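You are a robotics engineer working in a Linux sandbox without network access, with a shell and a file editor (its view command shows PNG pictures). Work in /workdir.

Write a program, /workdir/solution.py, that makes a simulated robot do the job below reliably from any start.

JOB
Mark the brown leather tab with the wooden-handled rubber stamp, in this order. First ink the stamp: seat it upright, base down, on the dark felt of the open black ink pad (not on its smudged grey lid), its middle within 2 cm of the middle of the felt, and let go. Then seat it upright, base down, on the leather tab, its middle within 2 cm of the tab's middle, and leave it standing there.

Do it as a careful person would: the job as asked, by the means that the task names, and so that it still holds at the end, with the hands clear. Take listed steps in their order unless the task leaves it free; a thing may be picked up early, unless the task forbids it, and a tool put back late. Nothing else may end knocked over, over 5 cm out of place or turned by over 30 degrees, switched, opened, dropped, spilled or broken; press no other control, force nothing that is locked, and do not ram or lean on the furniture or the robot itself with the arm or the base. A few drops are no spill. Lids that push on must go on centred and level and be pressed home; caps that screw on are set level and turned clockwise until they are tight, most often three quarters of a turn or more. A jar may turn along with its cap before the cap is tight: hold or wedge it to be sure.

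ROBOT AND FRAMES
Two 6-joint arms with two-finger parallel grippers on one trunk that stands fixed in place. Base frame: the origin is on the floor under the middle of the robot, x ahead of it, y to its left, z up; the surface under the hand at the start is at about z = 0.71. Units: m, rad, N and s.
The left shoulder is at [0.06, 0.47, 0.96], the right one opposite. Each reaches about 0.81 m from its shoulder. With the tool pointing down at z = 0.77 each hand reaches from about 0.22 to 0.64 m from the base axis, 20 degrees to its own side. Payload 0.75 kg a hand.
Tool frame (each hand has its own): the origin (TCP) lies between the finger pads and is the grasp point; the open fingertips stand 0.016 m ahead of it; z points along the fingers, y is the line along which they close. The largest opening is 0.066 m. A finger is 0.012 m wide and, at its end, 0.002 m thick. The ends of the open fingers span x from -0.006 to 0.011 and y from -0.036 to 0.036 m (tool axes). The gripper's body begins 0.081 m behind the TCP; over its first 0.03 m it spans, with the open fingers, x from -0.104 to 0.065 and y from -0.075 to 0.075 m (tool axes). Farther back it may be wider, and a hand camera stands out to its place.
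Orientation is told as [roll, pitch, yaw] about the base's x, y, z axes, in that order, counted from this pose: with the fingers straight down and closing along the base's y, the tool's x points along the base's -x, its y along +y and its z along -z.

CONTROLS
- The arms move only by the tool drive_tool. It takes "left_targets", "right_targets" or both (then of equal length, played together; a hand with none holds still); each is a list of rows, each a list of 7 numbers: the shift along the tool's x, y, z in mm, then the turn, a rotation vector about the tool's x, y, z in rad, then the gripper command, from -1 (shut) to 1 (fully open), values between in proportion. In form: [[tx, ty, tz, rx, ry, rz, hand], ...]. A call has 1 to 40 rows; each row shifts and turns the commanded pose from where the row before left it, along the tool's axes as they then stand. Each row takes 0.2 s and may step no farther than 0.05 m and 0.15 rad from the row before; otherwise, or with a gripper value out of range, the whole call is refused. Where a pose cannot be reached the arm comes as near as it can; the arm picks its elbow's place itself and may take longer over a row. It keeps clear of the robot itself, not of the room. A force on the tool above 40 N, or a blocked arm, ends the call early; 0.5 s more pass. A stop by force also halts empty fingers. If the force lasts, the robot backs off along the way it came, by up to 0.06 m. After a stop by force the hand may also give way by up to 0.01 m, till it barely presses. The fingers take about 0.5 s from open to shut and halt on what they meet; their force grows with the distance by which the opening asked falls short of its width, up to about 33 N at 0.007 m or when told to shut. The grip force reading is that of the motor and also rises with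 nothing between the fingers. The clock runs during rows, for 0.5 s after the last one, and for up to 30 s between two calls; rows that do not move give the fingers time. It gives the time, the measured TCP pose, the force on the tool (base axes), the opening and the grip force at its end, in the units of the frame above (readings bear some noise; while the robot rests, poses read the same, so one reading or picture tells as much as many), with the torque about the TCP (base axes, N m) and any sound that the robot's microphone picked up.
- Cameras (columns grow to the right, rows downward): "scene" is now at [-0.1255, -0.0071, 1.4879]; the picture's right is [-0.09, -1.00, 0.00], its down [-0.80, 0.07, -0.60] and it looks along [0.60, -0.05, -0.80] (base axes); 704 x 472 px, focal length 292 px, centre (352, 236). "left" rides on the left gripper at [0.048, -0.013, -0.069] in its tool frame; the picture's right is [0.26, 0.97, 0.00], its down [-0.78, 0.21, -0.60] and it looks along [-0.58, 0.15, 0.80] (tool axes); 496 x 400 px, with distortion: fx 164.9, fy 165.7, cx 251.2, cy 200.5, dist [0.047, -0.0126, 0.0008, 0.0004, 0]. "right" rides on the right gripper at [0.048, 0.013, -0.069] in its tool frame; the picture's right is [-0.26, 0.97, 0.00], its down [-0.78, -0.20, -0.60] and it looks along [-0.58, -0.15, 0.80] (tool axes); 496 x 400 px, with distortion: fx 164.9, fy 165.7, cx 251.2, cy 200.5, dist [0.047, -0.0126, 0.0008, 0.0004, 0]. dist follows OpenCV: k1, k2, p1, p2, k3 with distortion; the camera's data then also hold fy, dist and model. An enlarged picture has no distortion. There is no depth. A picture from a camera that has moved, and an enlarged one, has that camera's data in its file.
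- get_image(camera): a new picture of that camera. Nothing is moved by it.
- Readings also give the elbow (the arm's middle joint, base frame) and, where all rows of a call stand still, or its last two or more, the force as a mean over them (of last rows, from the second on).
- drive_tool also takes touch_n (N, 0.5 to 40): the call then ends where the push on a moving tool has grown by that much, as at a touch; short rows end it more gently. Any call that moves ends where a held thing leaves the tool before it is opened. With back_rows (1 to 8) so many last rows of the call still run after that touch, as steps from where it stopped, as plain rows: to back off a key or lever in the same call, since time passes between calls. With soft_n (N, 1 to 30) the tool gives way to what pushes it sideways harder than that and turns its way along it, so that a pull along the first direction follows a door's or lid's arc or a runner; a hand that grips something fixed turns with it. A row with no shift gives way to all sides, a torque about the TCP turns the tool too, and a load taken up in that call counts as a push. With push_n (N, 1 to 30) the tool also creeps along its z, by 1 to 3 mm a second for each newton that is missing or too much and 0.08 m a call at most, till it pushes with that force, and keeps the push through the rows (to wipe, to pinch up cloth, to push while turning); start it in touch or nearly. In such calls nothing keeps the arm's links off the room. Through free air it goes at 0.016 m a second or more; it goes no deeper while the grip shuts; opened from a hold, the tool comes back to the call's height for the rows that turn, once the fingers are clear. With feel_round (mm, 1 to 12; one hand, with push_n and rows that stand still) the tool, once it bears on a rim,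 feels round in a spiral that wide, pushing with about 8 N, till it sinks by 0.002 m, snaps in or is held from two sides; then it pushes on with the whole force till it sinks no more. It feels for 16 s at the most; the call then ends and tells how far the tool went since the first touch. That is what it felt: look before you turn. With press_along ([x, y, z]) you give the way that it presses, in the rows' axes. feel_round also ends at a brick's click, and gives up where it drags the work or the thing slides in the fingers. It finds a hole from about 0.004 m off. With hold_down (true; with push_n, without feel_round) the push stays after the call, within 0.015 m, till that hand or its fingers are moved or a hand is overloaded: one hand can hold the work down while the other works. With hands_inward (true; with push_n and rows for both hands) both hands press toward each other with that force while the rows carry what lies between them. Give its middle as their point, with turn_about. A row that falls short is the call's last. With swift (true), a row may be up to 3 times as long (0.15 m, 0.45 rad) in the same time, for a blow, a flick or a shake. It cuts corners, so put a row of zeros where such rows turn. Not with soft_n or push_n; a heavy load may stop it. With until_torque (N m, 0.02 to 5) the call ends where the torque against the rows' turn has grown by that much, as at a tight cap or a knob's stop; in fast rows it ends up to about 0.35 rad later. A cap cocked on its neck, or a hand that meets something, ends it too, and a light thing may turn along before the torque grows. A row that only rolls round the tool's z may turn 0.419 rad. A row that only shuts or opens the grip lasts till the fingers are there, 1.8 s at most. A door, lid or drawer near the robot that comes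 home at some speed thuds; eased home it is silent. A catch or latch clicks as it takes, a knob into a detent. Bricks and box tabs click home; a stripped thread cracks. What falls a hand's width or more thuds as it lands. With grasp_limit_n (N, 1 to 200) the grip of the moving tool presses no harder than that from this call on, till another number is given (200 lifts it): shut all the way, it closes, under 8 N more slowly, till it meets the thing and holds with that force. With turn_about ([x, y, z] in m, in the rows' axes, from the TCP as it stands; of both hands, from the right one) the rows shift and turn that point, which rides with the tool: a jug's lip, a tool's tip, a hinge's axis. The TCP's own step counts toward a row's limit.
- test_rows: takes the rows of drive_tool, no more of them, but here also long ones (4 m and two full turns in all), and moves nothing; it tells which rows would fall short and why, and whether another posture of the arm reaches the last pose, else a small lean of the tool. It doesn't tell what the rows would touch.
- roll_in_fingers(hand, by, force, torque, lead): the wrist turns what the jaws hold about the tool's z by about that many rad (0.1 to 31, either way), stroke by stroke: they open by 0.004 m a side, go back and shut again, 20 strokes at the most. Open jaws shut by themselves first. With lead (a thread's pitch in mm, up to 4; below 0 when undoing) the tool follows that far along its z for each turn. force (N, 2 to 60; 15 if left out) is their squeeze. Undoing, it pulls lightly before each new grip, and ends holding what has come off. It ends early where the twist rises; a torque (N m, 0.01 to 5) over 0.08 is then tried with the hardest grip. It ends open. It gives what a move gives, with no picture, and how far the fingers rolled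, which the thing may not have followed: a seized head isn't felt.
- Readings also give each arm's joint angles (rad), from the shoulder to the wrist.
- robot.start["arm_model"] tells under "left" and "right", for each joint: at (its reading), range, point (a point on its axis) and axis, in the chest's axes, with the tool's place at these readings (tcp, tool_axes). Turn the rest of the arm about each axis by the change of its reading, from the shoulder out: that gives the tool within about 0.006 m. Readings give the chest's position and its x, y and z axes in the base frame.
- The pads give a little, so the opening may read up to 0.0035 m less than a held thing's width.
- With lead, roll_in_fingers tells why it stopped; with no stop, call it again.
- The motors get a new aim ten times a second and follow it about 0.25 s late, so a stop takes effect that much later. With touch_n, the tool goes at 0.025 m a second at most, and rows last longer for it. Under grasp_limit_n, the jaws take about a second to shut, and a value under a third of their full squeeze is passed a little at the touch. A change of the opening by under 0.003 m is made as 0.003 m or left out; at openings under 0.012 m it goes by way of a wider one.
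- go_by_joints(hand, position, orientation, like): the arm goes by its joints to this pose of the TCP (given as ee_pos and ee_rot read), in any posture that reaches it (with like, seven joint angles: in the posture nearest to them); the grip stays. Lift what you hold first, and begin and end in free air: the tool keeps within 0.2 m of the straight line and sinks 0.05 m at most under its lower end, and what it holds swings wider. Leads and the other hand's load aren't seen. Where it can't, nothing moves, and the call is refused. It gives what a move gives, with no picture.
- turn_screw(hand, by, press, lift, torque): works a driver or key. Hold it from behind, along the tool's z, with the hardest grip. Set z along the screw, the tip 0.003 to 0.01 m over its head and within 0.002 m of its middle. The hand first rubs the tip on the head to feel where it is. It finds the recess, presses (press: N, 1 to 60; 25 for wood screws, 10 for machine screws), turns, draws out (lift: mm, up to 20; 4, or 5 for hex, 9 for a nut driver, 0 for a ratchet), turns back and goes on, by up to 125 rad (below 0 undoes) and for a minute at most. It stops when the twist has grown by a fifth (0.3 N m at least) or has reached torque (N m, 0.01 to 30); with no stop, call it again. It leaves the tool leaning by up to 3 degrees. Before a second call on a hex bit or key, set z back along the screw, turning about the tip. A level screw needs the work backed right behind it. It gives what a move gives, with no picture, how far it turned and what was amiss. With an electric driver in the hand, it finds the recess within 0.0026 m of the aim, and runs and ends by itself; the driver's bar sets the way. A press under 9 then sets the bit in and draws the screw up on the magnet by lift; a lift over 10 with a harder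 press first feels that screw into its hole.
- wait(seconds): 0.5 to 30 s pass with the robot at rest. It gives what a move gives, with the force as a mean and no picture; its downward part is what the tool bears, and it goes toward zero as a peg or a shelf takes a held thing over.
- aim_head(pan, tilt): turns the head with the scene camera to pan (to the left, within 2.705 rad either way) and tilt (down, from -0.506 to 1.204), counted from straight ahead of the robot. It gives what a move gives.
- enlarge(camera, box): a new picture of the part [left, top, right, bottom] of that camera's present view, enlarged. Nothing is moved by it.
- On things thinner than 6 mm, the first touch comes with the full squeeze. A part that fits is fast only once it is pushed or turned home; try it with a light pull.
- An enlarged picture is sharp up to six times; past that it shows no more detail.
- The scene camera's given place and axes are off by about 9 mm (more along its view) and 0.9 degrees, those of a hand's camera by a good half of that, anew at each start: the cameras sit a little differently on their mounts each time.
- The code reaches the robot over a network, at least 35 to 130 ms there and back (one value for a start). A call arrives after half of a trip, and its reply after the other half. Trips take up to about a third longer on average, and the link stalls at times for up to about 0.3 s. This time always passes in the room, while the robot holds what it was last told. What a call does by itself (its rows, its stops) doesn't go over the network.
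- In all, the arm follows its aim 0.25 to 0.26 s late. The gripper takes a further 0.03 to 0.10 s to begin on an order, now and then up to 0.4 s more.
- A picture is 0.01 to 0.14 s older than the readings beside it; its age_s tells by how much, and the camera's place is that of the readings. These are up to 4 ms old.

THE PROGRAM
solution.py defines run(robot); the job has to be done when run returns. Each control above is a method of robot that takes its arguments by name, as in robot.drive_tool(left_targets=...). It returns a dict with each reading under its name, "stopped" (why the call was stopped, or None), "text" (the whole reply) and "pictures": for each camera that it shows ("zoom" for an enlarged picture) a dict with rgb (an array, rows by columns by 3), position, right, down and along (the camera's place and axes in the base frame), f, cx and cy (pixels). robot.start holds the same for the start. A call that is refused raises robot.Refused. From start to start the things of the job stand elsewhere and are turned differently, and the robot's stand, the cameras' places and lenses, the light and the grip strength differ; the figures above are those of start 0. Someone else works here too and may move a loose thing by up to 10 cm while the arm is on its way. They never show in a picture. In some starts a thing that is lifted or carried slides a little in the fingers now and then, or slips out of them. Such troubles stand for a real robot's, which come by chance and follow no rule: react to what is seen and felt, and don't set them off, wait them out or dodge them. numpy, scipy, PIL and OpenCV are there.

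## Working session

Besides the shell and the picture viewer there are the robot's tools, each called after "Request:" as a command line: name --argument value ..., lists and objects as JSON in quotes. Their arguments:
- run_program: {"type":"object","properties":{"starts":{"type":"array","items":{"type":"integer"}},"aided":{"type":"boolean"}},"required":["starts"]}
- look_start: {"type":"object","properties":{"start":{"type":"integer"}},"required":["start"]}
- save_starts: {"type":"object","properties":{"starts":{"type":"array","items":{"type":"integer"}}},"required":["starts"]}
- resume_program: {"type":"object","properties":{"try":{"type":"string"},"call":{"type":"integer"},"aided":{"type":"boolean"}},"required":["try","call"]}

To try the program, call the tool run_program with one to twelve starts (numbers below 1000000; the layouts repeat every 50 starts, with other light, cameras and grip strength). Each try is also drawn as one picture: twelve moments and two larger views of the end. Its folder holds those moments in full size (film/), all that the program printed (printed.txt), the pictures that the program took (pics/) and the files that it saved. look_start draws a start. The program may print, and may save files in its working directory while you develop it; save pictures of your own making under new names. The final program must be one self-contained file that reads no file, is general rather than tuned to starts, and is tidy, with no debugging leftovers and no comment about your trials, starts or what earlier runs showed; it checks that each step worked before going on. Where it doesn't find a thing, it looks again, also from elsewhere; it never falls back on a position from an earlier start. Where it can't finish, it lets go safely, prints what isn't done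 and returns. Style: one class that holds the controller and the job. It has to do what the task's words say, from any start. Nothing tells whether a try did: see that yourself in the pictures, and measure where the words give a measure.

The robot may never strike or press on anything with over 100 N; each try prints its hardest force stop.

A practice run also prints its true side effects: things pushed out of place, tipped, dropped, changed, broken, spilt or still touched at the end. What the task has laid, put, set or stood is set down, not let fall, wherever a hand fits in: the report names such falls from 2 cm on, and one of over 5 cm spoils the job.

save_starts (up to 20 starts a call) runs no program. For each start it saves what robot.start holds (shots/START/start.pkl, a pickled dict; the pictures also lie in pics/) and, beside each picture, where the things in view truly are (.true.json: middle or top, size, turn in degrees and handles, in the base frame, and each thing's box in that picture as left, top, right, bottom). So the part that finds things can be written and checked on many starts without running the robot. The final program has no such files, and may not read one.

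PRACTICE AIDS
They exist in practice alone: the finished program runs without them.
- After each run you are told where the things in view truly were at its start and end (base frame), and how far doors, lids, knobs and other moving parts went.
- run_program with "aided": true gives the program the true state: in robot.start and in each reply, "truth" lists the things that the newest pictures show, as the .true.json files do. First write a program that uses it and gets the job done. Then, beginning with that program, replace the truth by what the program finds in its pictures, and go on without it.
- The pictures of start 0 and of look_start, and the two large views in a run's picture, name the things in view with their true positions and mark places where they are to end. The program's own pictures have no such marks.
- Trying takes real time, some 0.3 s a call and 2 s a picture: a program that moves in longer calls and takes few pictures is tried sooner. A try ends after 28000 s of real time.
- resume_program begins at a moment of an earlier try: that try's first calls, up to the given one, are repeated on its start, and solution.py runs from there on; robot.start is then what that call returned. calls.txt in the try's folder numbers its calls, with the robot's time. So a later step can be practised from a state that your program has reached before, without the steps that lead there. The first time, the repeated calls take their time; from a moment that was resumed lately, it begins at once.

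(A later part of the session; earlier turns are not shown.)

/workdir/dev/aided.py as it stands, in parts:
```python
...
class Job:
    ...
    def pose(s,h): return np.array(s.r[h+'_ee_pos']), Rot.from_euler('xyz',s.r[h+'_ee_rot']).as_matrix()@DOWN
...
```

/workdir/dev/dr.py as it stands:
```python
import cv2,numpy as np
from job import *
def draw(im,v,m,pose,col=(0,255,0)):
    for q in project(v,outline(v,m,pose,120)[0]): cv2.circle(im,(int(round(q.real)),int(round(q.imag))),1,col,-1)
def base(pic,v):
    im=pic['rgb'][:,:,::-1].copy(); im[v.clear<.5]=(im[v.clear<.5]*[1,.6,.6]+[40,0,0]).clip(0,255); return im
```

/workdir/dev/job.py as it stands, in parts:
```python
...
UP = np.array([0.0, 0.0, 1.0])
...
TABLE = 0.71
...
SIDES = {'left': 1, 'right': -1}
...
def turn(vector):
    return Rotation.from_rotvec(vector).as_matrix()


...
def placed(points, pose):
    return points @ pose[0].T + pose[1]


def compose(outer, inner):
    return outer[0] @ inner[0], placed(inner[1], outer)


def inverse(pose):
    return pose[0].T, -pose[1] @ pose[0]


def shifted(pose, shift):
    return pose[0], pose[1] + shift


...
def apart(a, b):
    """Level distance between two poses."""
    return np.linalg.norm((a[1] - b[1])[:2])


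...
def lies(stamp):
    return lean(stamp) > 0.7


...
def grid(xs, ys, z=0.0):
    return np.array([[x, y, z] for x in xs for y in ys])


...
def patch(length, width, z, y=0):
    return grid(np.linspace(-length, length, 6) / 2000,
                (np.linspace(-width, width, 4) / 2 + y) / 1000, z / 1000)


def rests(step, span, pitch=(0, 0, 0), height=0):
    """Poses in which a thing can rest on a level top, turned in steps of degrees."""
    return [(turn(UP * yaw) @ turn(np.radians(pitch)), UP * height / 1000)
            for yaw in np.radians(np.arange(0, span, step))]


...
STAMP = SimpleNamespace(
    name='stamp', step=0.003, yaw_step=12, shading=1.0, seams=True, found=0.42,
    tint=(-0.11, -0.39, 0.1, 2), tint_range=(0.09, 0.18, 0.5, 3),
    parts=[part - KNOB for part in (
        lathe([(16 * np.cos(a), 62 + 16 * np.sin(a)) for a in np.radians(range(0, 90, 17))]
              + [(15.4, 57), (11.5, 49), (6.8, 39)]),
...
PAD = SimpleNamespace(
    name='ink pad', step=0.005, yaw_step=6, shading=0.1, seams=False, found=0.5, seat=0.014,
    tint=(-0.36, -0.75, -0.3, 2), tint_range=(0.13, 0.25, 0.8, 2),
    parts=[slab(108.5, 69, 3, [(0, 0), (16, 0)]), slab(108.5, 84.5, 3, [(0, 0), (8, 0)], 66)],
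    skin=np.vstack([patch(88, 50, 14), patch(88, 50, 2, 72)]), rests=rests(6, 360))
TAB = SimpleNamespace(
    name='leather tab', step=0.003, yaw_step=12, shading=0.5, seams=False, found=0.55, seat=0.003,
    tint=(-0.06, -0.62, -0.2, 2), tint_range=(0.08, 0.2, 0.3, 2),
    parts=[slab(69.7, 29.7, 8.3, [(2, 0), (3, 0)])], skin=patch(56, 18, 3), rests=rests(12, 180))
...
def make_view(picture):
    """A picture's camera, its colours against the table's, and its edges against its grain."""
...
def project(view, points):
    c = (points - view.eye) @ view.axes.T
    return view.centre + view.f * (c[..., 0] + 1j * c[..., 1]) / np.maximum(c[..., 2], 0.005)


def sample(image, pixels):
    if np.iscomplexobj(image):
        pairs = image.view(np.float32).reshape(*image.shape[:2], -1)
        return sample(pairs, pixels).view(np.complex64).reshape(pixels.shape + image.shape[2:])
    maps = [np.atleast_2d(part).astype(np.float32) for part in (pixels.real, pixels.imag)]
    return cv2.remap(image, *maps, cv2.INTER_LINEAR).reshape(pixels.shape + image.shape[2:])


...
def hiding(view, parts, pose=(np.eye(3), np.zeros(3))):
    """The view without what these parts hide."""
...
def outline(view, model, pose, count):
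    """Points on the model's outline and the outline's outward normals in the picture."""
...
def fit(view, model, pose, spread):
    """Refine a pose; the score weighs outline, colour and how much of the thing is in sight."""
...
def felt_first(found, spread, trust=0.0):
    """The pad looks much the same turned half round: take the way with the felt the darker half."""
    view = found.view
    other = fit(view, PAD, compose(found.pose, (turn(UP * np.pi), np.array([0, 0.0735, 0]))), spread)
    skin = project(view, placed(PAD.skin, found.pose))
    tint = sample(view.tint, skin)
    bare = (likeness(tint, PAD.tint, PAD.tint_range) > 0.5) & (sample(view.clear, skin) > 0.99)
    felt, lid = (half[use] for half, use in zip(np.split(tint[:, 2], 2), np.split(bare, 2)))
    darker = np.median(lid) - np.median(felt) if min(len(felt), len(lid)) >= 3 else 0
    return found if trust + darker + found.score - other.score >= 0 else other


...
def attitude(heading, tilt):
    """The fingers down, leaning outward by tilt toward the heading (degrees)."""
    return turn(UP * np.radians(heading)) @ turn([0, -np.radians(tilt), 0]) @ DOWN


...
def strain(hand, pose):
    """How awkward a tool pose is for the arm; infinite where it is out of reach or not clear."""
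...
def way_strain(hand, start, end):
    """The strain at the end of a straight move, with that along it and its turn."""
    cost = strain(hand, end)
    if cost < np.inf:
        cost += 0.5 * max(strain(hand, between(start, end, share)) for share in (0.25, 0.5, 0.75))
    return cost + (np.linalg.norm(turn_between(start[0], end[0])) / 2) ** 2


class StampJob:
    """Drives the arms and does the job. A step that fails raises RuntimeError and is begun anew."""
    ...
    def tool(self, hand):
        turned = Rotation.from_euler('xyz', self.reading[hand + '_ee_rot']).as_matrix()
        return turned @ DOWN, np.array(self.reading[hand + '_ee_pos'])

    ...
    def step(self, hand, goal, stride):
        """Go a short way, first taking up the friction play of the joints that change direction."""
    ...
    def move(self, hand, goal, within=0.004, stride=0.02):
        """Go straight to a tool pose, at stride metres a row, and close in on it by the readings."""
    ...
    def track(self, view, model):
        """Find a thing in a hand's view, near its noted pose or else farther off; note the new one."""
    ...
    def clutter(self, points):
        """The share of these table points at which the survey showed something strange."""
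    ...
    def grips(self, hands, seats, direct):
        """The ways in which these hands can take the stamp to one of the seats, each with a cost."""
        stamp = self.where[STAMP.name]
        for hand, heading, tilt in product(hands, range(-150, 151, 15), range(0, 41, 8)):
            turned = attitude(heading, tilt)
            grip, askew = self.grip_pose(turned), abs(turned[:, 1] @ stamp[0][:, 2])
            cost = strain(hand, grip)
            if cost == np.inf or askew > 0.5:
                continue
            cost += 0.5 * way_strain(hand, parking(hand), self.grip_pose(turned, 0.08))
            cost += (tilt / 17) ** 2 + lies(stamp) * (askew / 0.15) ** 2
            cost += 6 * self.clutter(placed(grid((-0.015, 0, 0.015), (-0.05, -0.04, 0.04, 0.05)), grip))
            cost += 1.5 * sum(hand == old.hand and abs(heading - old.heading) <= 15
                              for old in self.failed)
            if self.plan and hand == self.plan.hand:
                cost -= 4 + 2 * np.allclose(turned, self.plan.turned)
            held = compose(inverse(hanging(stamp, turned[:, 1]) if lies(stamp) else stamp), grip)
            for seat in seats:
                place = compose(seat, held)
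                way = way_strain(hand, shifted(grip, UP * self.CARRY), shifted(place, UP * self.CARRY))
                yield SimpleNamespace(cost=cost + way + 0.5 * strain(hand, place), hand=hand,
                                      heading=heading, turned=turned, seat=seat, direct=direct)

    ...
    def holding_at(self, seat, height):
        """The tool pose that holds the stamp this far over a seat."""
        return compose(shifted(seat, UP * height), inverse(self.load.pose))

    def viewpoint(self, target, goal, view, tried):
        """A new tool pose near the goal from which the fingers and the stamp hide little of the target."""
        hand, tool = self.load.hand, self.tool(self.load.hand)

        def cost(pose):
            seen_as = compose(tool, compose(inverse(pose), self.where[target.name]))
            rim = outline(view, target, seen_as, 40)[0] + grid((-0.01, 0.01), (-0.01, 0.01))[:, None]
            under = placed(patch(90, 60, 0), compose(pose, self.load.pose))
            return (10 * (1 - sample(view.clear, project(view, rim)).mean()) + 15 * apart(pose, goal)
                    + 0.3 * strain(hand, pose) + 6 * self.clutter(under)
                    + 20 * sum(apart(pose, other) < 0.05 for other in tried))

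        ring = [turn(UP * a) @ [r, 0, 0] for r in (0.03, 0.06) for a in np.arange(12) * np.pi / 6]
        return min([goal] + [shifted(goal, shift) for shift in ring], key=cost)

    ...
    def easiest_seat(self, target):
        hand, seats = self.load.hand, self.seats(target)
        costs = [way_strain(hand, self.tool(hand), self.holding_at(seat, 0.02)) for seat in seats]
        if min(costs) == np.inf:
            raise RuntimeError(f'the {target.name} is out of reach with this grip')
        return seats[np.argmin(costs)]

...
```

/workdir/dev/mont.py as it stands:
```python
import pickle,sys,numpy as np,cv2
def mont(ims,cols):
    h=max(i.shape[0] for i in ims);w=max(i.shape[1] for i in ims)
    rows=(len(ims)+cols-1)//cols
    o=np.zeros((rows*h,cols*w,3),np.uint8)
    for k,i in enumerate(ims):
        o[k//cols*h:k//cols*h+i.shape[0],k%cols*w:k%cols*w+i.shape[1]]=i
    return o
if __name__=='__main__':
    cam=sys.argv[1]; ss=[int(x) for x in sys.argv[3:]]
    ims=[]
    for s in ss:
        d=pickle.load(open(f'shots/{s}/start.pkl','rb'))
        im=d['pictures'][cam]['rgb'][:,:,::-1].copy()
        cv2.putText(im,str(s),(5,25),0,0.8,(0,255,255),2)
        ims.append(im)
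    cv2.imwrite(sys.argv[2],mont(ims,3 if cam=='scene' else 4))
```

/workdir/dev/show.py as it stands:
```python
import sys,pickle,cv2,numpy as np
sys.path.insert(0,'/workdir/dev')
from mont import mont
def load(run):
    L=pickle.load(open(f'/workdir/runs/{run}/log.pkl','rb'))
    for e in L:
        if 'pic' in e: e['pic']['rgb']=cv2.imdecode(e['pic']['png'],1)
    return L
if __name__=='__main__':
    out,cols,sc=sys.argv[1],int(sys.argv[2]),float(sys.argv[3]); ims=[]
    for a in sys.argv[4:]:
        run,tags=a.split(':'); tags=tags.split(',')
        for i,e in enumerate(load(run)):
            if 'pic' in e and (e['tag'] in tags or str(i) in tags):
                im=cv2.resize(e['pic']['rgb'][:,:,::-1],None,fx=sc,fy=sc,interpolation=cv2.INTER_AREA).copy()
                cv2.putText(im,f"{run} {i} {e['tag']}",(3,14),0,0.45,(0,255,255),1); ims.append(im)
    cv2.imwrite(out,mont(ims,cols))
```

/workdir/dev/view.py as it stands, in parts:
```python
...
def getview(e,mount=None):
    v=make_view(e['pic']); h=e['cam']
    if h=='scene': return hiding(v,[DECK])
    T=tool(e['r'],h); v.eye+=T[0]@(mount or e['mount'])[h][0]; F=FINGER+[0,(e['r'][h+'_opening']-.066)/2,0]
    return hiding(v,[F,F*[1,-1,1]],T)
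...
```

View /workdir/runs/014_start66/film.png

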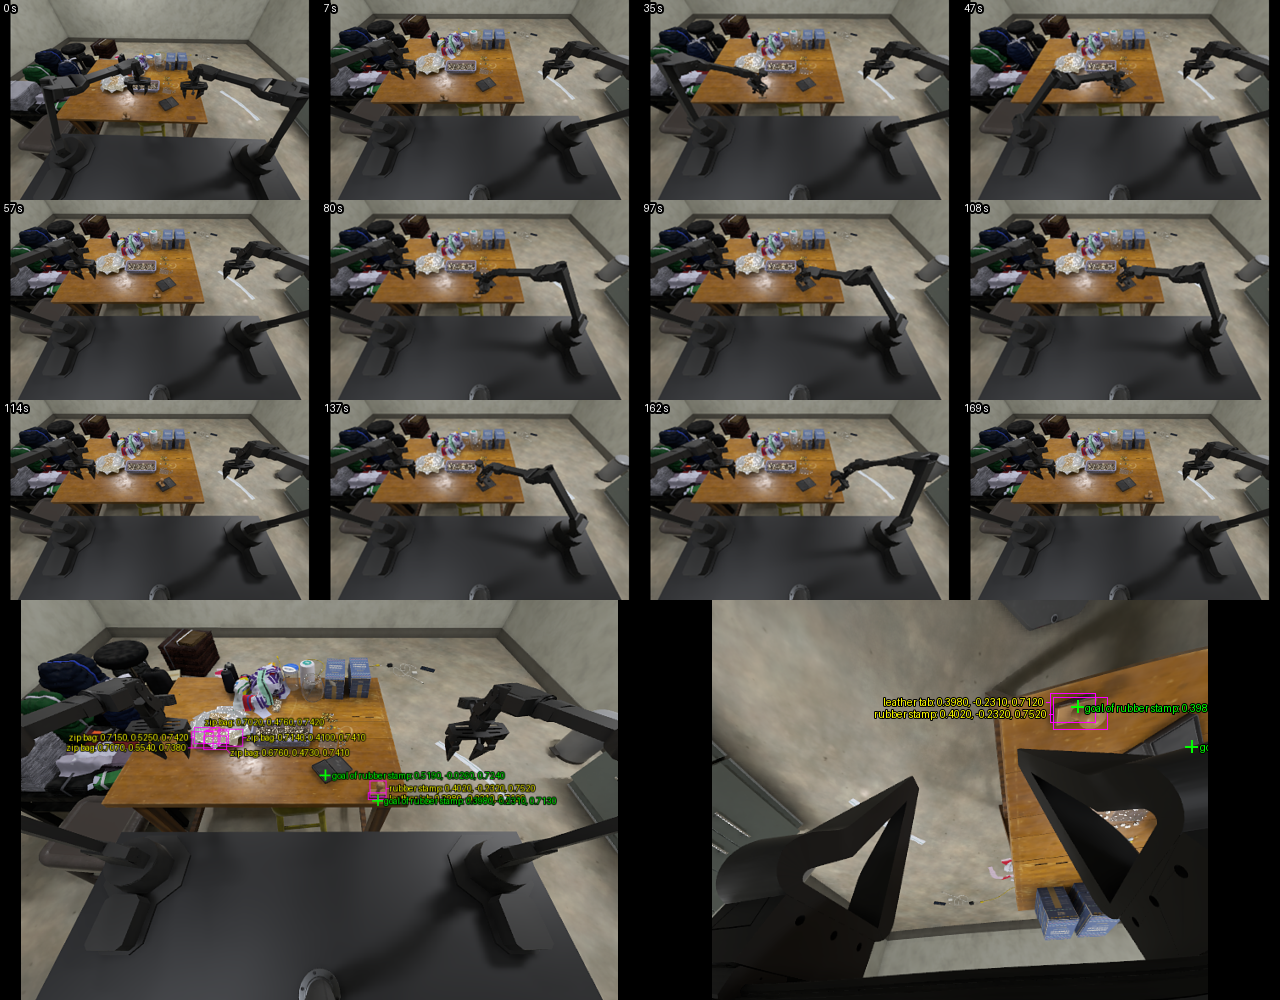

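```bash
cd /workdir && cut -c1-200 runs/014_start66/trace.txt | head -70; cat dev/view.py
```

```text
    pic 0 ink pad 60 0.85 v0.8 [546. -25. 709.] err [27.  1. -1.] yaw -0 lean 0/None 3.2s
    pic 1 ink pad 60 0.87 v1.0 [546. -25. 709.] err [27.  1. -1.] yaw -0 lean 0/None 3.6s
    pic 0 stamp 75 0.68 v1.0 [404. 280. 770.] err [23.  0. -1.] yaw -1 lean 0/0 12.2s
    pic 1 leather tab 15 0.94 v1.0 [ 421. -231.  710.] err [23. -0.  1.] yaw 0 lean 0/0 1.3s
plan left -30 8 2.3 direct False 2.0s t 7.1
  move hover l 2 calls, off [-2.7  3.4 -2.1] call 10
    pic 2 stamp 9 0.79 v1.0 [382. 278. 772.] err [ 1. -2.  1.] yaw -2 lean 2/0 0.1s
plan left -30 8 -3.9 direct False 0.4s t 24.6
  move home_in l 1 calls, off [-0.1 -2.2 -0.5] call 12
    pic 3 stamp 9 0.81 v1.0 [381. 278. 773.] err [-0. -2.  2.] yaw -2 lean 2/0 0.2s
  move home_in l 1 calls, off [-1.3  0.3 -1.2] call 14
    pic 4 stamp 9 0.81 v1.0 [380. 278. 773.] err [-1. -2.  2.] yaw -2 lean 2/0 0.1s
  move home_in l 3 calls, off [ 0.5 -0.7 -0. ] call 18
    pic 5 stamp 9 0.79 v1.0 [379. 278. 773.] err [-2. -2.  2.] yaw -2 lean 2/0 0.2s
  move lift l 1 calls, off [-0.6  0.7 -2.6] call 21
    pic 6 held 0.78 v0.7 [  2.5   0.  -10.2] open 0.0254 32.8 foot 0.747 0.745 err [-1. -3.  3.] yaw -2 lean 2/0 Fz -11.4
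  move stand_at l 4 calls, off [ 0.5 -0.9 -0.3] call 26
  move set_down l 1 calls, off [-1.1 -1.  -0.1] call 27
    pic 7 held 0.73 v0.7 [  2.5   0.  -10.2] open 0.0254 33.1 foot 0.710 0.71 err [-1. -4.  1.] yaw -2 lean 1/1 Fz 10.2
  move set_down l 1 calls, off [ 2.7 -1.  -2.5] call 33
    pic 8 ink pad 60 0.86 v0.7 [546. -25. 710.] err [27.  1. -0.] yaw -0 lean 0/None 2.2s
    pic 9 ink pad 60 0.87 v1.0 [546. -25. 709.] err [27.  1. -1.] yaw -0 lean 0/None 2.1s
    pic 8 stamp 75 0.74 v1.0 [431.  22. 774.] err [21.  0.  3.] yaw 0 lean 0/0 7.0s
    pic 9 stamp 75 0.77 v1.0 [431.  22. 774.] err [21.  0.  3.] yaw -0 lean 0/0 4.1s
    pic 9 leather tab 15 0.94 v1.0 [ 421. -231.  710.] err [23. -0.  1.] yaw -0 lean 0/0 0.3s
plan right 90 32 7.2 direct True 0.1s t 56.5
  move hover r 3 calls, off [2.9 0.5 1.3] call 43
    pic 10 stamp 9 0.72 v1.0 [409.  21. 771.] err [-1. -1. -0.] yaw -1 lean 1/0 0.4s
plan right 90 32 0.9 direct True 0.4s t 78.0
  move home_in r 1 calls, off [0.7 1.2 0.7] call 45
    pic 11 stamp 9 0.71 v1.0 [410.  20. 770.] err [-0. -2. -1.] yaw -2 lean 1/0 0.1s
  move home_in r 1 calls, off [ 0.7  1.4 -0.1] call 47
    pic 12 stamp 9 0.70 v1.0 [410.  21. 769.] err [-0. -1. -2.] yaw -1 lean 1/0 0.4s
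  move home_in r 1 calls, off [ 0.1  0.  -0. ] call 49
    pic 13 stamp 9 0.65 v1.0 [410.  21. 769.] err [-0. -1. -2.] yaw -1 lean 1/0 0.3s
  move lift r 2 calls, off [0.  0.9 0.3] call 53
    pic 14 held 0.65 v0.8 [ 1.2 -0.  -9.7] open 0.0246 33.0 foot 0.748 0.752 err [ 0. -1. -3.] yaw -1 lean 1/0 Fz -8.2
  AIM off 0.051 step 60
  move bring_over r 6 calls, off [3.9 2.8 4.3] call 60
    pic 15 held 0.67 v0.8 [ 1.2 -0.  -9.7] open 0.0246 32.9 foot 0.751 0.755 err [ 1. -2. -3.] yaw -2 lean 1/1 Fz -8.0
    pic 15 ink pad 9 0.82 v0.8 [518. -26. 707.] err [-1.  0. -3.] yaw -2 lean 2/None 0.1s
  move bring_over r 2 calls, off [1.3 2.1 1.3] call 63
    pic 16 held 0.71 v0.8 [ 1.2 -0.  -9.7] open 0.0246 32.9 foot 0.738 0.74 err [ 1. -2. -2.] yaw -2 lean 1/1 Fz 4.3
  move set_down r 1 calls, off [-1.2 -1.1 -1.7] call 65
    pic 17 held 0.69 v0.8 [ 1.2 -0.  -9.7] open 0.0246 33.1 foot 0.720 0.724 err [ 1. -2. -3.] yaw -2 lean 1/1 Fz 8.3
  move set_down r 2 calls, off [-2.7 -4.3 -4.7] call 72
    pic 18 stamp 9 0.71 v1.0 [523. -22. 783.] err [ 1. -3. -2.] yaw -2 lean 1/0 0.1s
    pic 19 ink pad 60 0.78 v0.8 [545. -25. 710.] err [26.  1.  0.] yaw -0 lean 0/None 3.1s
    pic 20 ink pad 60 0.84 v1.0 [546. -25. 710.] err [27.  1. -0.] yaw -0 lean 0/None 1.6s
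    pic 19 stamp 75 0.74 v1.0 [542. -19. 789.] err [20.  0.  4.] yaw 0 lean 0/0 8.2s
    pic 20 stamp 75 0.75 v1.0 [542. -19. 789.] err [20.  0.  4.] yaw 0 lean 0/0 3.3s
    pic 20 leather tab 15 0.94 v1.0 [ 421. -231.  710.] err [23. -0.  1.] yaw 0 lean 0/0 0.3s
RESULT ink pad True TRUE off [3. 7.] yaw -1 tilt 0 seen [7] t 114.0 mount {'l': (array([-9.1,  0.9,  1.3]), 0.83), 'r': (array([ 2.6, -0.6, -9.1]), 0.82)}
plan right 45 32 9.0 direct True 0.2s t 114.0
  move hover r 3 calls, off [ 1.5  0.5 -1.2] call 83
    pic 21 stamp 9 0.73 v1.0 [520. -20. 784.] err [-2. -1. -1.] yaw -1 lean 0/0 0.1s
plan right 45 24 2.6 direct True 0.3s t 132.0
  move hover r 1 calls, off [0.4 0.4 0.1] call 85
    pic 22 stamp 9 0.69 v1.0 [520. -21. 784.] err [-2. -2. -1.] yaw -2 lean 0/0 0.1s
plan right 45 24 0.5 direct True 0.2s t 133.6
  move home_in r 1 calls, off [-0.1  0.7  0.9] call 87
    pic 23 stamp 9 0.71 v1.0 [521. -21. 783.] err [-1. -2. -2.] yaw -1 lean 1/0 0.2s
  move home_in r 1 calls, off [1.  0.3 0.4] call 89
    pic 24 stamp 9 0.73 v1.0 [522. -20. 783.] err [-0. -1. -2.] yaw -2 lean 1/0 0.3s
  move home_in r 1 calls, off [-1.4 -0.  -0.8] call 91
    pic 25 stamp 9 0.73 v1.0 [522. -20. 782.] err [ 0. -1. -3.] yaw -2 lean 2/0 0.1s
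  move lift r 2 calls, off [-1.1 -0.8 -2.8] call 95
    pic 26 held 0.72 v0.8 [-0.4 -0.  -9.7] open 0.0245 33.0 foot 0.745 0.749 err [ 2. -1. -3.] yaw -2 lean 2/0 Fz -7.3
  move bring_over r 3 calls, off [-0.6  0.8  3.7] call 99
    pic 27 held 0.56 v0.8 [-0.4 -0.  -9.7] open 0.0245 33.2 foot 0.752 0.753 err [ 0.  2. -1.] yaw -1 lean 1/2 Fz -8.9
import sys; sys.path.insert(0,'/workdir/dev')
from show import load,mont
from dr import *
M={m.name:m for m in(STAMP,PAD,TAB)}; COL={'stamp':(255,255,0),'ink pad':(0,255,0),'leather tab':(0,0,255)}
def tool(r,h): return Rotation.from_euler('xyz',r[h+'_ee_rot']).as_matrix()@DOWN,np.array(r[h+'_ee_pos'])
def getview(e,mount=None):
    v=make_view(e['pic']); h=e['cam']
    if h=='scene': return hiding(v,[DECK])
    T=tool(e['r'],h); v.eye+=T[0]@(mount or e['mount'])[h][0]; F=FINGER+[0,(e['r'][h+'_opening']-.066)/2,0]
    return hiding(v,[F,F*[1,-1,1]],T)
if __name__=='__main__':
    cols,sc=int(sys.argv[1]),float(sys.argv[2]); ims=[]
    for a in sys.argv[3:]:
        run,idx=a.split(':'); L=load(run); I=[]
        for k in idx.split(','):
            I+=list(range(int(k.split('-')[0]),int(k.split('-')[-1])+1))
        for i in I:
            if i>=len(L): continue
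            e=L[i]; v=getview(e,L[min(i+1,len(L)-1)]['mount']); im=e['pic']['rgb'][:,:,::-1].copy()
            for n,pose,s in e['fits']:
                if s>.3:
                    draw(im,v,M[n],pose,COL[n]); q=project(v,pose[1]); cv2.putText(im,'%.2f'%s,(int(np.clip(q.real+30,0,440)),int(np.clip(q.imag,20,380))),0,.6,COL[n],2)
            im=cv2.resize(im,None,fx=sc*496/im.shape[1],fy=sc*496/im.shape[1],interpolation=cv2.INTER_AREA); cv2.putText(im,f"{run} {i}",(3,14),0,0.45,(0,255,255),1)
            H=int(round(394*sc)); im=np.pad(im,((0,max(0,H-im.shape[0])),(0,0),(0,0)))[:H]; ims.append(im)
    cv2.imwrite('/workdir/dev/m1.png',mont(ims,cols))
```

```bash
cd /workdir && cp dev/job.py dev/job_v3.py && awk 'length>100{print FILENAME":"NR": "length": "$0}' dev/job.py; python3 -m pyflakes dev/job.py 2>&1 | head; python3 -m pycodestyle --max-line-length=100 dev/job.py 2>&1 | head -3; cat dev/dr.py dev/show.py | head -40
```

```text
dev/job.py:18: 103: KNOB = 0.062 * UP  # the middle of the stamp's knob over its base; the stamp's pose is that of the knob
dev/job.py:321: 101:     other = fit(view, PAD, compose(found.pose, (turn(UP * np.pi), np.array([0, 0.0735, 0]))), spread)
dev/job.py:381: 101:     cosines = forearm @ fingers, hinge[1] * outward[0] - hinge[0] * outward[1], hinge @ pose[0][:, 1]
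dev/job.py:385: 101:     terms = ((reach - 0.53) / 0.04, (0.7 - bend) / 0.25, twist, roll / 1.6, (0.04 - deck_gap) / 0.02,
dev/job.py:402: 101:     PLAY = np.array([3, 17, 8, 2, 5, 4]) / 1000  # rad by which friction holds a joint behind its aim
dev/job.py:479: 101:         """Go straight to a tool pose, at stride metres a row, and close in on it by the readings."""
dev/job.py:546: 101:                 on_pad = np.abs(placed(spots, inverse(self.where[PAD.name]))[:, :2]) < [0.054, 0.035]
dev/job.py:570: 101:             turned, place = attitude(heading * SIDES[hand], 0), np.array([x, y * SIDES[hand], TABLE])
dev/job.py:584: 103:         """Find a thing in a hand's view, near its noted pose or else farther off; note the new one."""
dev/job.py:655: 102:             return np.hypot(*(spot - near[1])[:2]) + crowded + self.clutter(spot + patch(110, 110, 0))
dev/job.py:667: 101:         """The ways in which these hands can take the stamp to one of the seats, each with a cost."""
dev/job.py:677: 104:             cost += 6 * self.clutter(placed(grid((-0.015, 0, 0.015), (-0.05, -0.04, 0.04, 0.05)), grip))
dev/job.py:685: 103:                 way = way_strain(hand, shifted(grip, UP * self.CARRY), shifted(place, UP * self.CARRY))
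dev/job.py:690: 102:         """Choose a grip that serves for the target, or one for a free spot to take the stamp anew."""
dev/job.py:766: 107:         """A new tool pose near the goal from which the fingers and the stamp hide little of the target."""
dev/job.py:771: 101:             rim = outline(view, target, seen_as, 40)[0] + grid((-0.01, 0.01), (-0.01, 0.01))[:, None]
dev/job.py:773: 101:             return (10 * (1 - sample(view.clear, project(view, rim)).mean()) + 15 * apart(pose, goal)
dev/job.py:786: 106:             spot = self.viewpoint(target, self.holding_at(self.easiest_seat(target), height), view, tried)
dev/job.py:794: 105:                 self.move(hand, self.holding_at(self.easiest_seat(target), height - 0.008), 0.004, 0.015)
dev/job.py:836: 103:         """Take the stamp to the target, or a stage nearer; tell whether it was seen to stand there."""
dev/job.py:851: 104:         """Whether the survey shows the stamp fallen or off the target's middle; it may hide the tab."""
dev/job.py:893: 101:         print('Not done: seating the stamp on the', ' and on the '.join(step.name for step in steps))
python3.13: No module named pyflakes
python3.13: No module named pycodestyle
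import cv2,numpy as np
from job import *
def draw(im,v,m,pose,col=(0,255,0)):
    for q in project(v,outline(v,m,pose,120)[0]): cv2.circle(im,(int(round(q.real)),int(round(q.imag))),1,col,-1)
def base(pic,v):
    im=pic['rgb'][:,:,::-1].copy(); im[v.clear<.5]=(im[v.clear<.5]*[1,.6,.6]+[40,0,0]).clip(0,255); return im
import sys,pickle,cv2,numpy as np
sys.path.insert(0,'/workdir/dev')
from mont import mont
def load(run):
    L=pickle.load(open(f'/workdir/runs/{run}/log.pkl','rb'))
    for e in L:
        if 'pic' in e: e['pic']['rgb']=cv2.imdecode(e['pic']['png'],1)
    return L
if __name__=='__main__':
    out,cols,sc=sys.argv[1],int(sys.argv[2]),float(sys.argv[3]); ims=[]
    for a in sys.argv[4:]:
        run,tags=a.split(':'); tags=tags.split(',')
        for i,e in enumerate(load(run)):
            if 'pic' in e and (e['tag'] in tags or str(i) in tags):
                im=cv2.resize(e['pic']['rgb'][:,:,::-1],None,fx=sc,fy=sc,interpolation=cv2.INTER_AREA).copy()
                cv2.putText(im,f"{run} {i} {e['tag']}",(3,14),0,0.45,(0,255,255),1); ims.append(im)
    cv2.imwrite(out,mont(ims,cols))
```

```bash
cd /workdir && cat > dev/tidy.py <<'EOF'
s=open('dev/job.py').read()
def rep(a,b):
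    global s
    assert s.count(a)==1,(s.count(a),a)
    s=s.replace(a,b)
rep("KNOB = 0.062 * UP  # the middle of the stamp's knob over its base; the stamp's pose is that of the knob",
    "KNOB = 0.062 * UP  # the knob's middle over the stamp's base; the stamp's pose is that of its knob")
rep("""    other = fit(view, PAD, compose(found.pose, (turn(UP * np.pi), np.array([0, 0.0735, 0]))), spread)
""","""    half_round = turn(UP * np.pi), np.array([0, 0.0735, 0])
    other = fit(view, PAD, compose(found.pose, half_round), spread)
""")
rep('''    """The pad looks much the same turned half round: take the way with the felt the darker half."""''',
    '''    """The pad looks much the same turned half round: tell felt from lid, the felt being darker."""''')
rep("""    cosines = forearm @ fingers, hinge[1] * outward[0] - hinge[0] * outward[1], hinge @ pose[0][:, 1]
""","""    cosines = forearm @ fingers, hinge @ np.cross(UP, outward), hinge @ pose[0][:, 1]
""")
rep("""    terms = ((reach - 0.53) / 0.04, (0.7 - bend) / 0.25, twist, roll / 1.6, (0.04 - deck_gap) / 0.02,
             (reach - 0.565) / 0.009, (0.02 - deck_gap) / 0.006)
""","""    terms = ((0.7 - bend) / 0.25, twist, roll / 1.6,
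             (reach - 0.53) / 0.04, (reach - 0.565) / 0.009,
             (0.04 - deck_gap) / 0.02, (0.02 - deck_gap) / 0.006)
""")
rep("# rad by which friction holds a joint behind its aim","# rad by which friction holds each joint back")
rep('"""Go straight to a tool pose, at stride metres a row, and close in on it by the readings."""',
    '"""Go straight to a tool pose, at stride metres a row, and close in by the readings."""')
rep("""                on_pad = np.abs(placed(spots, inverse(self.where[PAD.name]))[:, :2]) < [0.054, 0.035]
                spots[on_pad.all(1), 2] += PAD.seat
""","""                from_felt = placed(spots, inverse(self.where[PAD.name]))[:, :2]
                spots[(np.abs(from_felt) < [0.054, 0.035]).all(1), 2] += PAD.seat
""")
rep("""            turned, place = attitude(heading * SIDES[hand], 0), np.array([x, y * SIDES[hand], TABLE])
""","""            turned = attitude(heading * SIDES[hand], 0)
            place = np.array([x, y * SIDES[hand], TABLE])
""")
rep('''"""Find a thing in a hand's view, near its noted pose or else farther off; note the new one."""''',
    '''"""Find a thing in a hand's view, near its noted pose or else farther off, and note it."""''')
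rep("""            return np.hypot(*(spot - near[1])[:2]) + crowded + self.clutter(spot + patch(110, 110, 0))
""","""            distance = np.hypot(*(spot - near[1])[:2])
            return distance + crowded + self.clutter(spot + patch(110, 110, 0))
""")
rep('"""The ways in which these hands can take the stamp to one of the seats, each with a cost."""',
    '"""The ways in which these hands can take the stamp to one of the seats, with costs."""')
rep("""        stamp = self.where[STAMP.name]
        for hand, heading, tilt in product(""","""        stamp, carry = self.where[STAMP.name], UP * self.CARRY
        under_fingers = grid((-0.015, 0, 0.015), (-0.05, -0.04, 0.04, 0.05))
        for hand, heading, tilt in product(""")
rep("self.clutter(placed(grid((-0.015, 0, 0.015), (-0.05, -0.04, 0.04, 0.05)), grip))","self.clutter(placed(under_fingers, grip))")
rep("way_strain(hand, shifted(grip, UP * self.CARRY), shifted(place, UP * self.CARRY))","way_strain(hand, shifted(grip, carry), shifted(place, carry))")
rep('"""Choose a grip that serves for the target, or one for a free spot to take the stamp anew."""',
    '"""Choose a grip that serves for the target, or else for a free spot on the way there."""')
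rep('''"""A new tool pose near the goal from which the fingers and the stamp hide little of the target."""''',
    '''"""An untried tool pose near the goal where fingers and stamp hide little of the target."""''')
rep("""        hand, tool = self.load.hand, self.tool(self.load.hand)

        def cost(pose):
            seen_as = compose(tool, compose(inverse(pose), self.where[target.name]))
            rim = outline(view, target, seen_as, 40)[0] + grid((-0.01, 0.01), (-0.01, 0.01))[:, None]
            under = placed(patch(90, 60, 0), compose(pose, self.load.pose))
            return (10 * (1 - sample(view.clear, project(view, rim)).mean()) + 15 * apart(pose, goal)
                    + 0.3 * strain(hand, pose) + 6 * self.clutter(under)
                    + 20 * sum(apart(pose, other) < 0.05 for other in tried))
""","""        hand, tool = self.load.hand, self.tool(self.load.hand)
        margin = grid((-0.01, 0.01), (-0.01, 0.01))[:, None]

        def cost(pose):
            seen_as = compose(tool, compose(inverse(pose), self.where[target.name]))
            rim = outline(view, target, seen_as, 40)[0] + margin
            hidden = 1 - sample(view.clear, project(view, rim)).mean()
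            under = placed(patch(90, 60, 0), compose(pose, self.load.pose))
            return (10 * hidden + 15 * apart(pose, goal) + 0.3 * strain(hand, pose)
                    + 6 * self.clutter(under) + 20 * sum(apart(pose, old) < 0.05 for old in tried))
""")
rep("""            spot = self.viewpoint(target, self.holding_at(self.easiest_seat(target), height), view, tried)
""","""            goal = self.holding_at(self.easiest_seat(target), height)
            spot = self.viewpoint(target, goal, view, tried)
""")
rep("""                self.move(hand, self.holding_at(self.easiest_seat(target), height - 0.008), 0.004, 0.015)
""","""                goal = self.holding_at(self.easiest_seat(target), height - 0.008)
                self.move(hand, goal, 0.004, 0.015)
""")
rep('"""Take the stamp to the target, or a stage nearer; tell whether it was seen to stand there."""',
    '"""Take the stamp to the target or a stage nearer; tell if it is seen on the target."""')
rep('''"""Whether the survey shows the stamp fallen or off the target's middle; it may hide the tab."""
        stamp = self.where.get(STAMP.name)
        if stamp is None or lies(stamp) or target.name not in self.where:
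            return stamp is not None and lies(stamp)
''','''"""Whether the survey shows the stamp fallen or off the target, which it may well hide."""
        stamp = self.where.get(STAMP.name)
        if stamp is None or lies(stamp) or target.name not in self.where:
            return stamp is not None and lies(stamp)
''')
rep("""        print('Not done: seating the stamp on the', ' and on the '.join(step.name for step in steps))
""","""        for step in steps:
            print(f'Not done: the stamp was not seated on the {step.name}.')
""")
open('dev/job.py','w').write(s)
EOF
python3 dev/tidy.py && awk 'length>100{print FILENAME":"NR": "length": "$0}' dev/job.py; python3 -m py_compile dev/job.py
cat > dev/unused.py <<'EOF'
import ast,collections
t=ast.parse(open('dev/job.py').read())
names=collections.Counter()
for n in ast.walk(t):
    if isinstance(n,ast.Name) and isinstance(n.ctx,ast.Load): names[n.id]+=1
    if isinstance(n,ast.Attribute) and isinstance(n.ctx,ast.Load): names[n.attr]+=1
for n in ast.walk(t):
    if isinstance(n,ast.FunctionDef):
        if not names[n.name]: print('unused def',n.name)
        loc={m.id for m in ast.walk(n) if isinstance(m,ast.Name) and isinstance(m.ctx,ast.Store)}|{a.arg for a in n.args.args}
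        used={m.id for m in ast.walk(n) if isinstance(m,ast.Name) and isinstance(m.ctx,ast.Load)}
        if loc-used-{'_'}: print(n.name,loc-used-{'_'})
    if isinstance(n,ast.Name) and isinstance(n.ctx,ast.Store) and not names[n.id] and n.id!='_': print('unused',n.id)
    if isinstance(n,ast.keyword) and n.arg and not names[n.arg]: print('kw',n.arg)
EOF
python3 dev/unused.py | sort | uniq
```

```text
kw default
kw grasp_limit_n
kw key
kw pan
kw press_along
kw push_n
kw returnPoints
kw weights
unused def __init__
```

```bash
cd /workdir/dev && cat > fuzz.py <<'EOF'
import sys,warnings,traceback,time
sys.path.insert(0,'/workdir/dev')
from view import *
import job
warnings.simplefilter('error')
rng=np.random.default_rng(int(sys.argv[1])); t0=time.time(); n=0; bad={}
L=[e for r in ('014_start66','014_start71','013_start105') for e in load(r)]
class R: pass
while time.time()-t0<200:
    e=L[rng.integers(len(L))]; v=getview(e); 
    if rng.random()<.1:
        pic=dict(e['pic']); pic['rgb']=np.full_like(pic['rgb'],rng.choice([0,128,255])); 
        try: v=make_view(pic)
        except Exception as x: bad.setdefault('flat '+repr(x)[:80],traceback.format_exc()); continue
    for _ in range(6):
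        m=[STAMP,PAD,TAB][rng.integers(3)]
        turned,lift=m.rests[rng.integers(len(m.rests))]
        c=np.array([v.eye[0],v.eye[1],TABLE]) if e['cam']!='scene' else np.array([.4,0,TABLE])
        pose=turned,c+lift+np.r_[rng.normal(0,rng.choice([.05,.3]),2),0]
        J=StampJob.__new__(StampJob); J.where={m.name:pose}; n+=1
        try:
            f=fit(v,m,pose,StampJob.HAND_SPREAD)
            assert np.isfinite(f.score) and np.isfinite(f.pose[1]).all()
            if m is PAD: felt_first(f,StampJob.HAND_SPREAD)
            hiding(v,m.parts,pose)
            if e['cam']!='scene' and rng.random()<.15: J.track(v,m)
        except Exception as x: bad.setdefault(repr(x)[:80],traceback.format_exc())
print(n,'cases'); 
for k,b in bad.items(): print(k); print(b[-700:])
EOF
(OMP_NUM_THREADS=1 python3 fuzz.py 1 > f1.txt 2>&1 & OMP_NUM_THREADS=1 python3 fuzz.py 2 > f2.txt 2>&1; wait); cat f1.txt f2.txt
```

```text
Exception ignored in: <_io.FileIO name='/workdir/runs/014_start66/log.pkl' mode='rb' closefd=True>
Traceback (most recent call last):
  File "/workdir/dev/show.py", line 5, in load
    L=pickle.load(open(f'/workdir/runs/{run}/log.pkl','rb'))
ResourceWarning: unclosed file <_io.BufferedReader name='/workdir/runs/014_start66/log.pkl'>
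Exception ignored in: <_io.FileIO name='/workdir/runs/014_start71/log.pkl' mode='rb' closefd=True>
Traceback (most recent call last):
  File "/workdir/dev/show.py", line 5, in load
    L=pickle.load(open(f'/workdir/runs/{run}/log.pkl','rb'))
ResourceWarning: unclosed file <_io.BufferedReader name='/workdir/runs/014_start71/log.pkl'>
Exception ignored in: <_io.FileIO name='/workdir/runs/013_start105/log.pkl' mode='rb' closefd=True>
Traceback (most recent call last):
  File "/workdir/dev/show.py", line 5, in load
    L=pickle.load(open(f'/workdir/runs/{run}/log.pkl','rb'))
ResourceWarning: unclosed file <_io.BufferedReader name='/workdir/runs/013_start105/log.pkl'>
1644 cases
Exception ignored in: <_io.FileIO name='/workdir/runs/014_start66/log.pkl' mode='rb' closefd=True>
Traceback (most recent call last):
  File "/workdir/dev/show.py", line 5, in load
    L=pickle.load(open(f'/workdir/runs/{run}/log.pkl','rb'))
ResourceWarning: unclosed file <_io.BufferedReader name='/workdir/runs/014_start66/log.pkl'>
Exception ignored in: <_io.FileIO name='/workdir/runs/014_start71/log.pkl' mode='rb' closefd=True>
Traceback (most recent call last):
  File "/workdir/dev/show.py", line 5, in load
    L=pickle.load(open(f'/workdir/runs/{run}/log.pkl','rb'))
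ResourceWarning: unclosed file <_io.BufferedReader name='/workdir/runs/014_start71/log.pkl'>
Exception ignored in: <_io.FileIO name='/workdir/runs/013_start105/log.pkl' mode='rb' closefd=True>
Traceback (most recent call last):
  File "/workdir/dev/show.py", line 5, in load
    L=pickle.load(open(f'/workdir/runs/{run}/log.pkl','rb'))
ResourceWarning: unclosed file <_io.BufferedReader name='/workdir/runs/013_start105/log.pkl'>
1434 cases
```

```bash
cd /workdir && (cat dev/job.py dev/hook.py dev/exp2.py; echo "_TODO=['drop ink pad','drop leather tab']") > solution.py && python3 -m py_compile solution.py && echo ok
```

```text
ok
```

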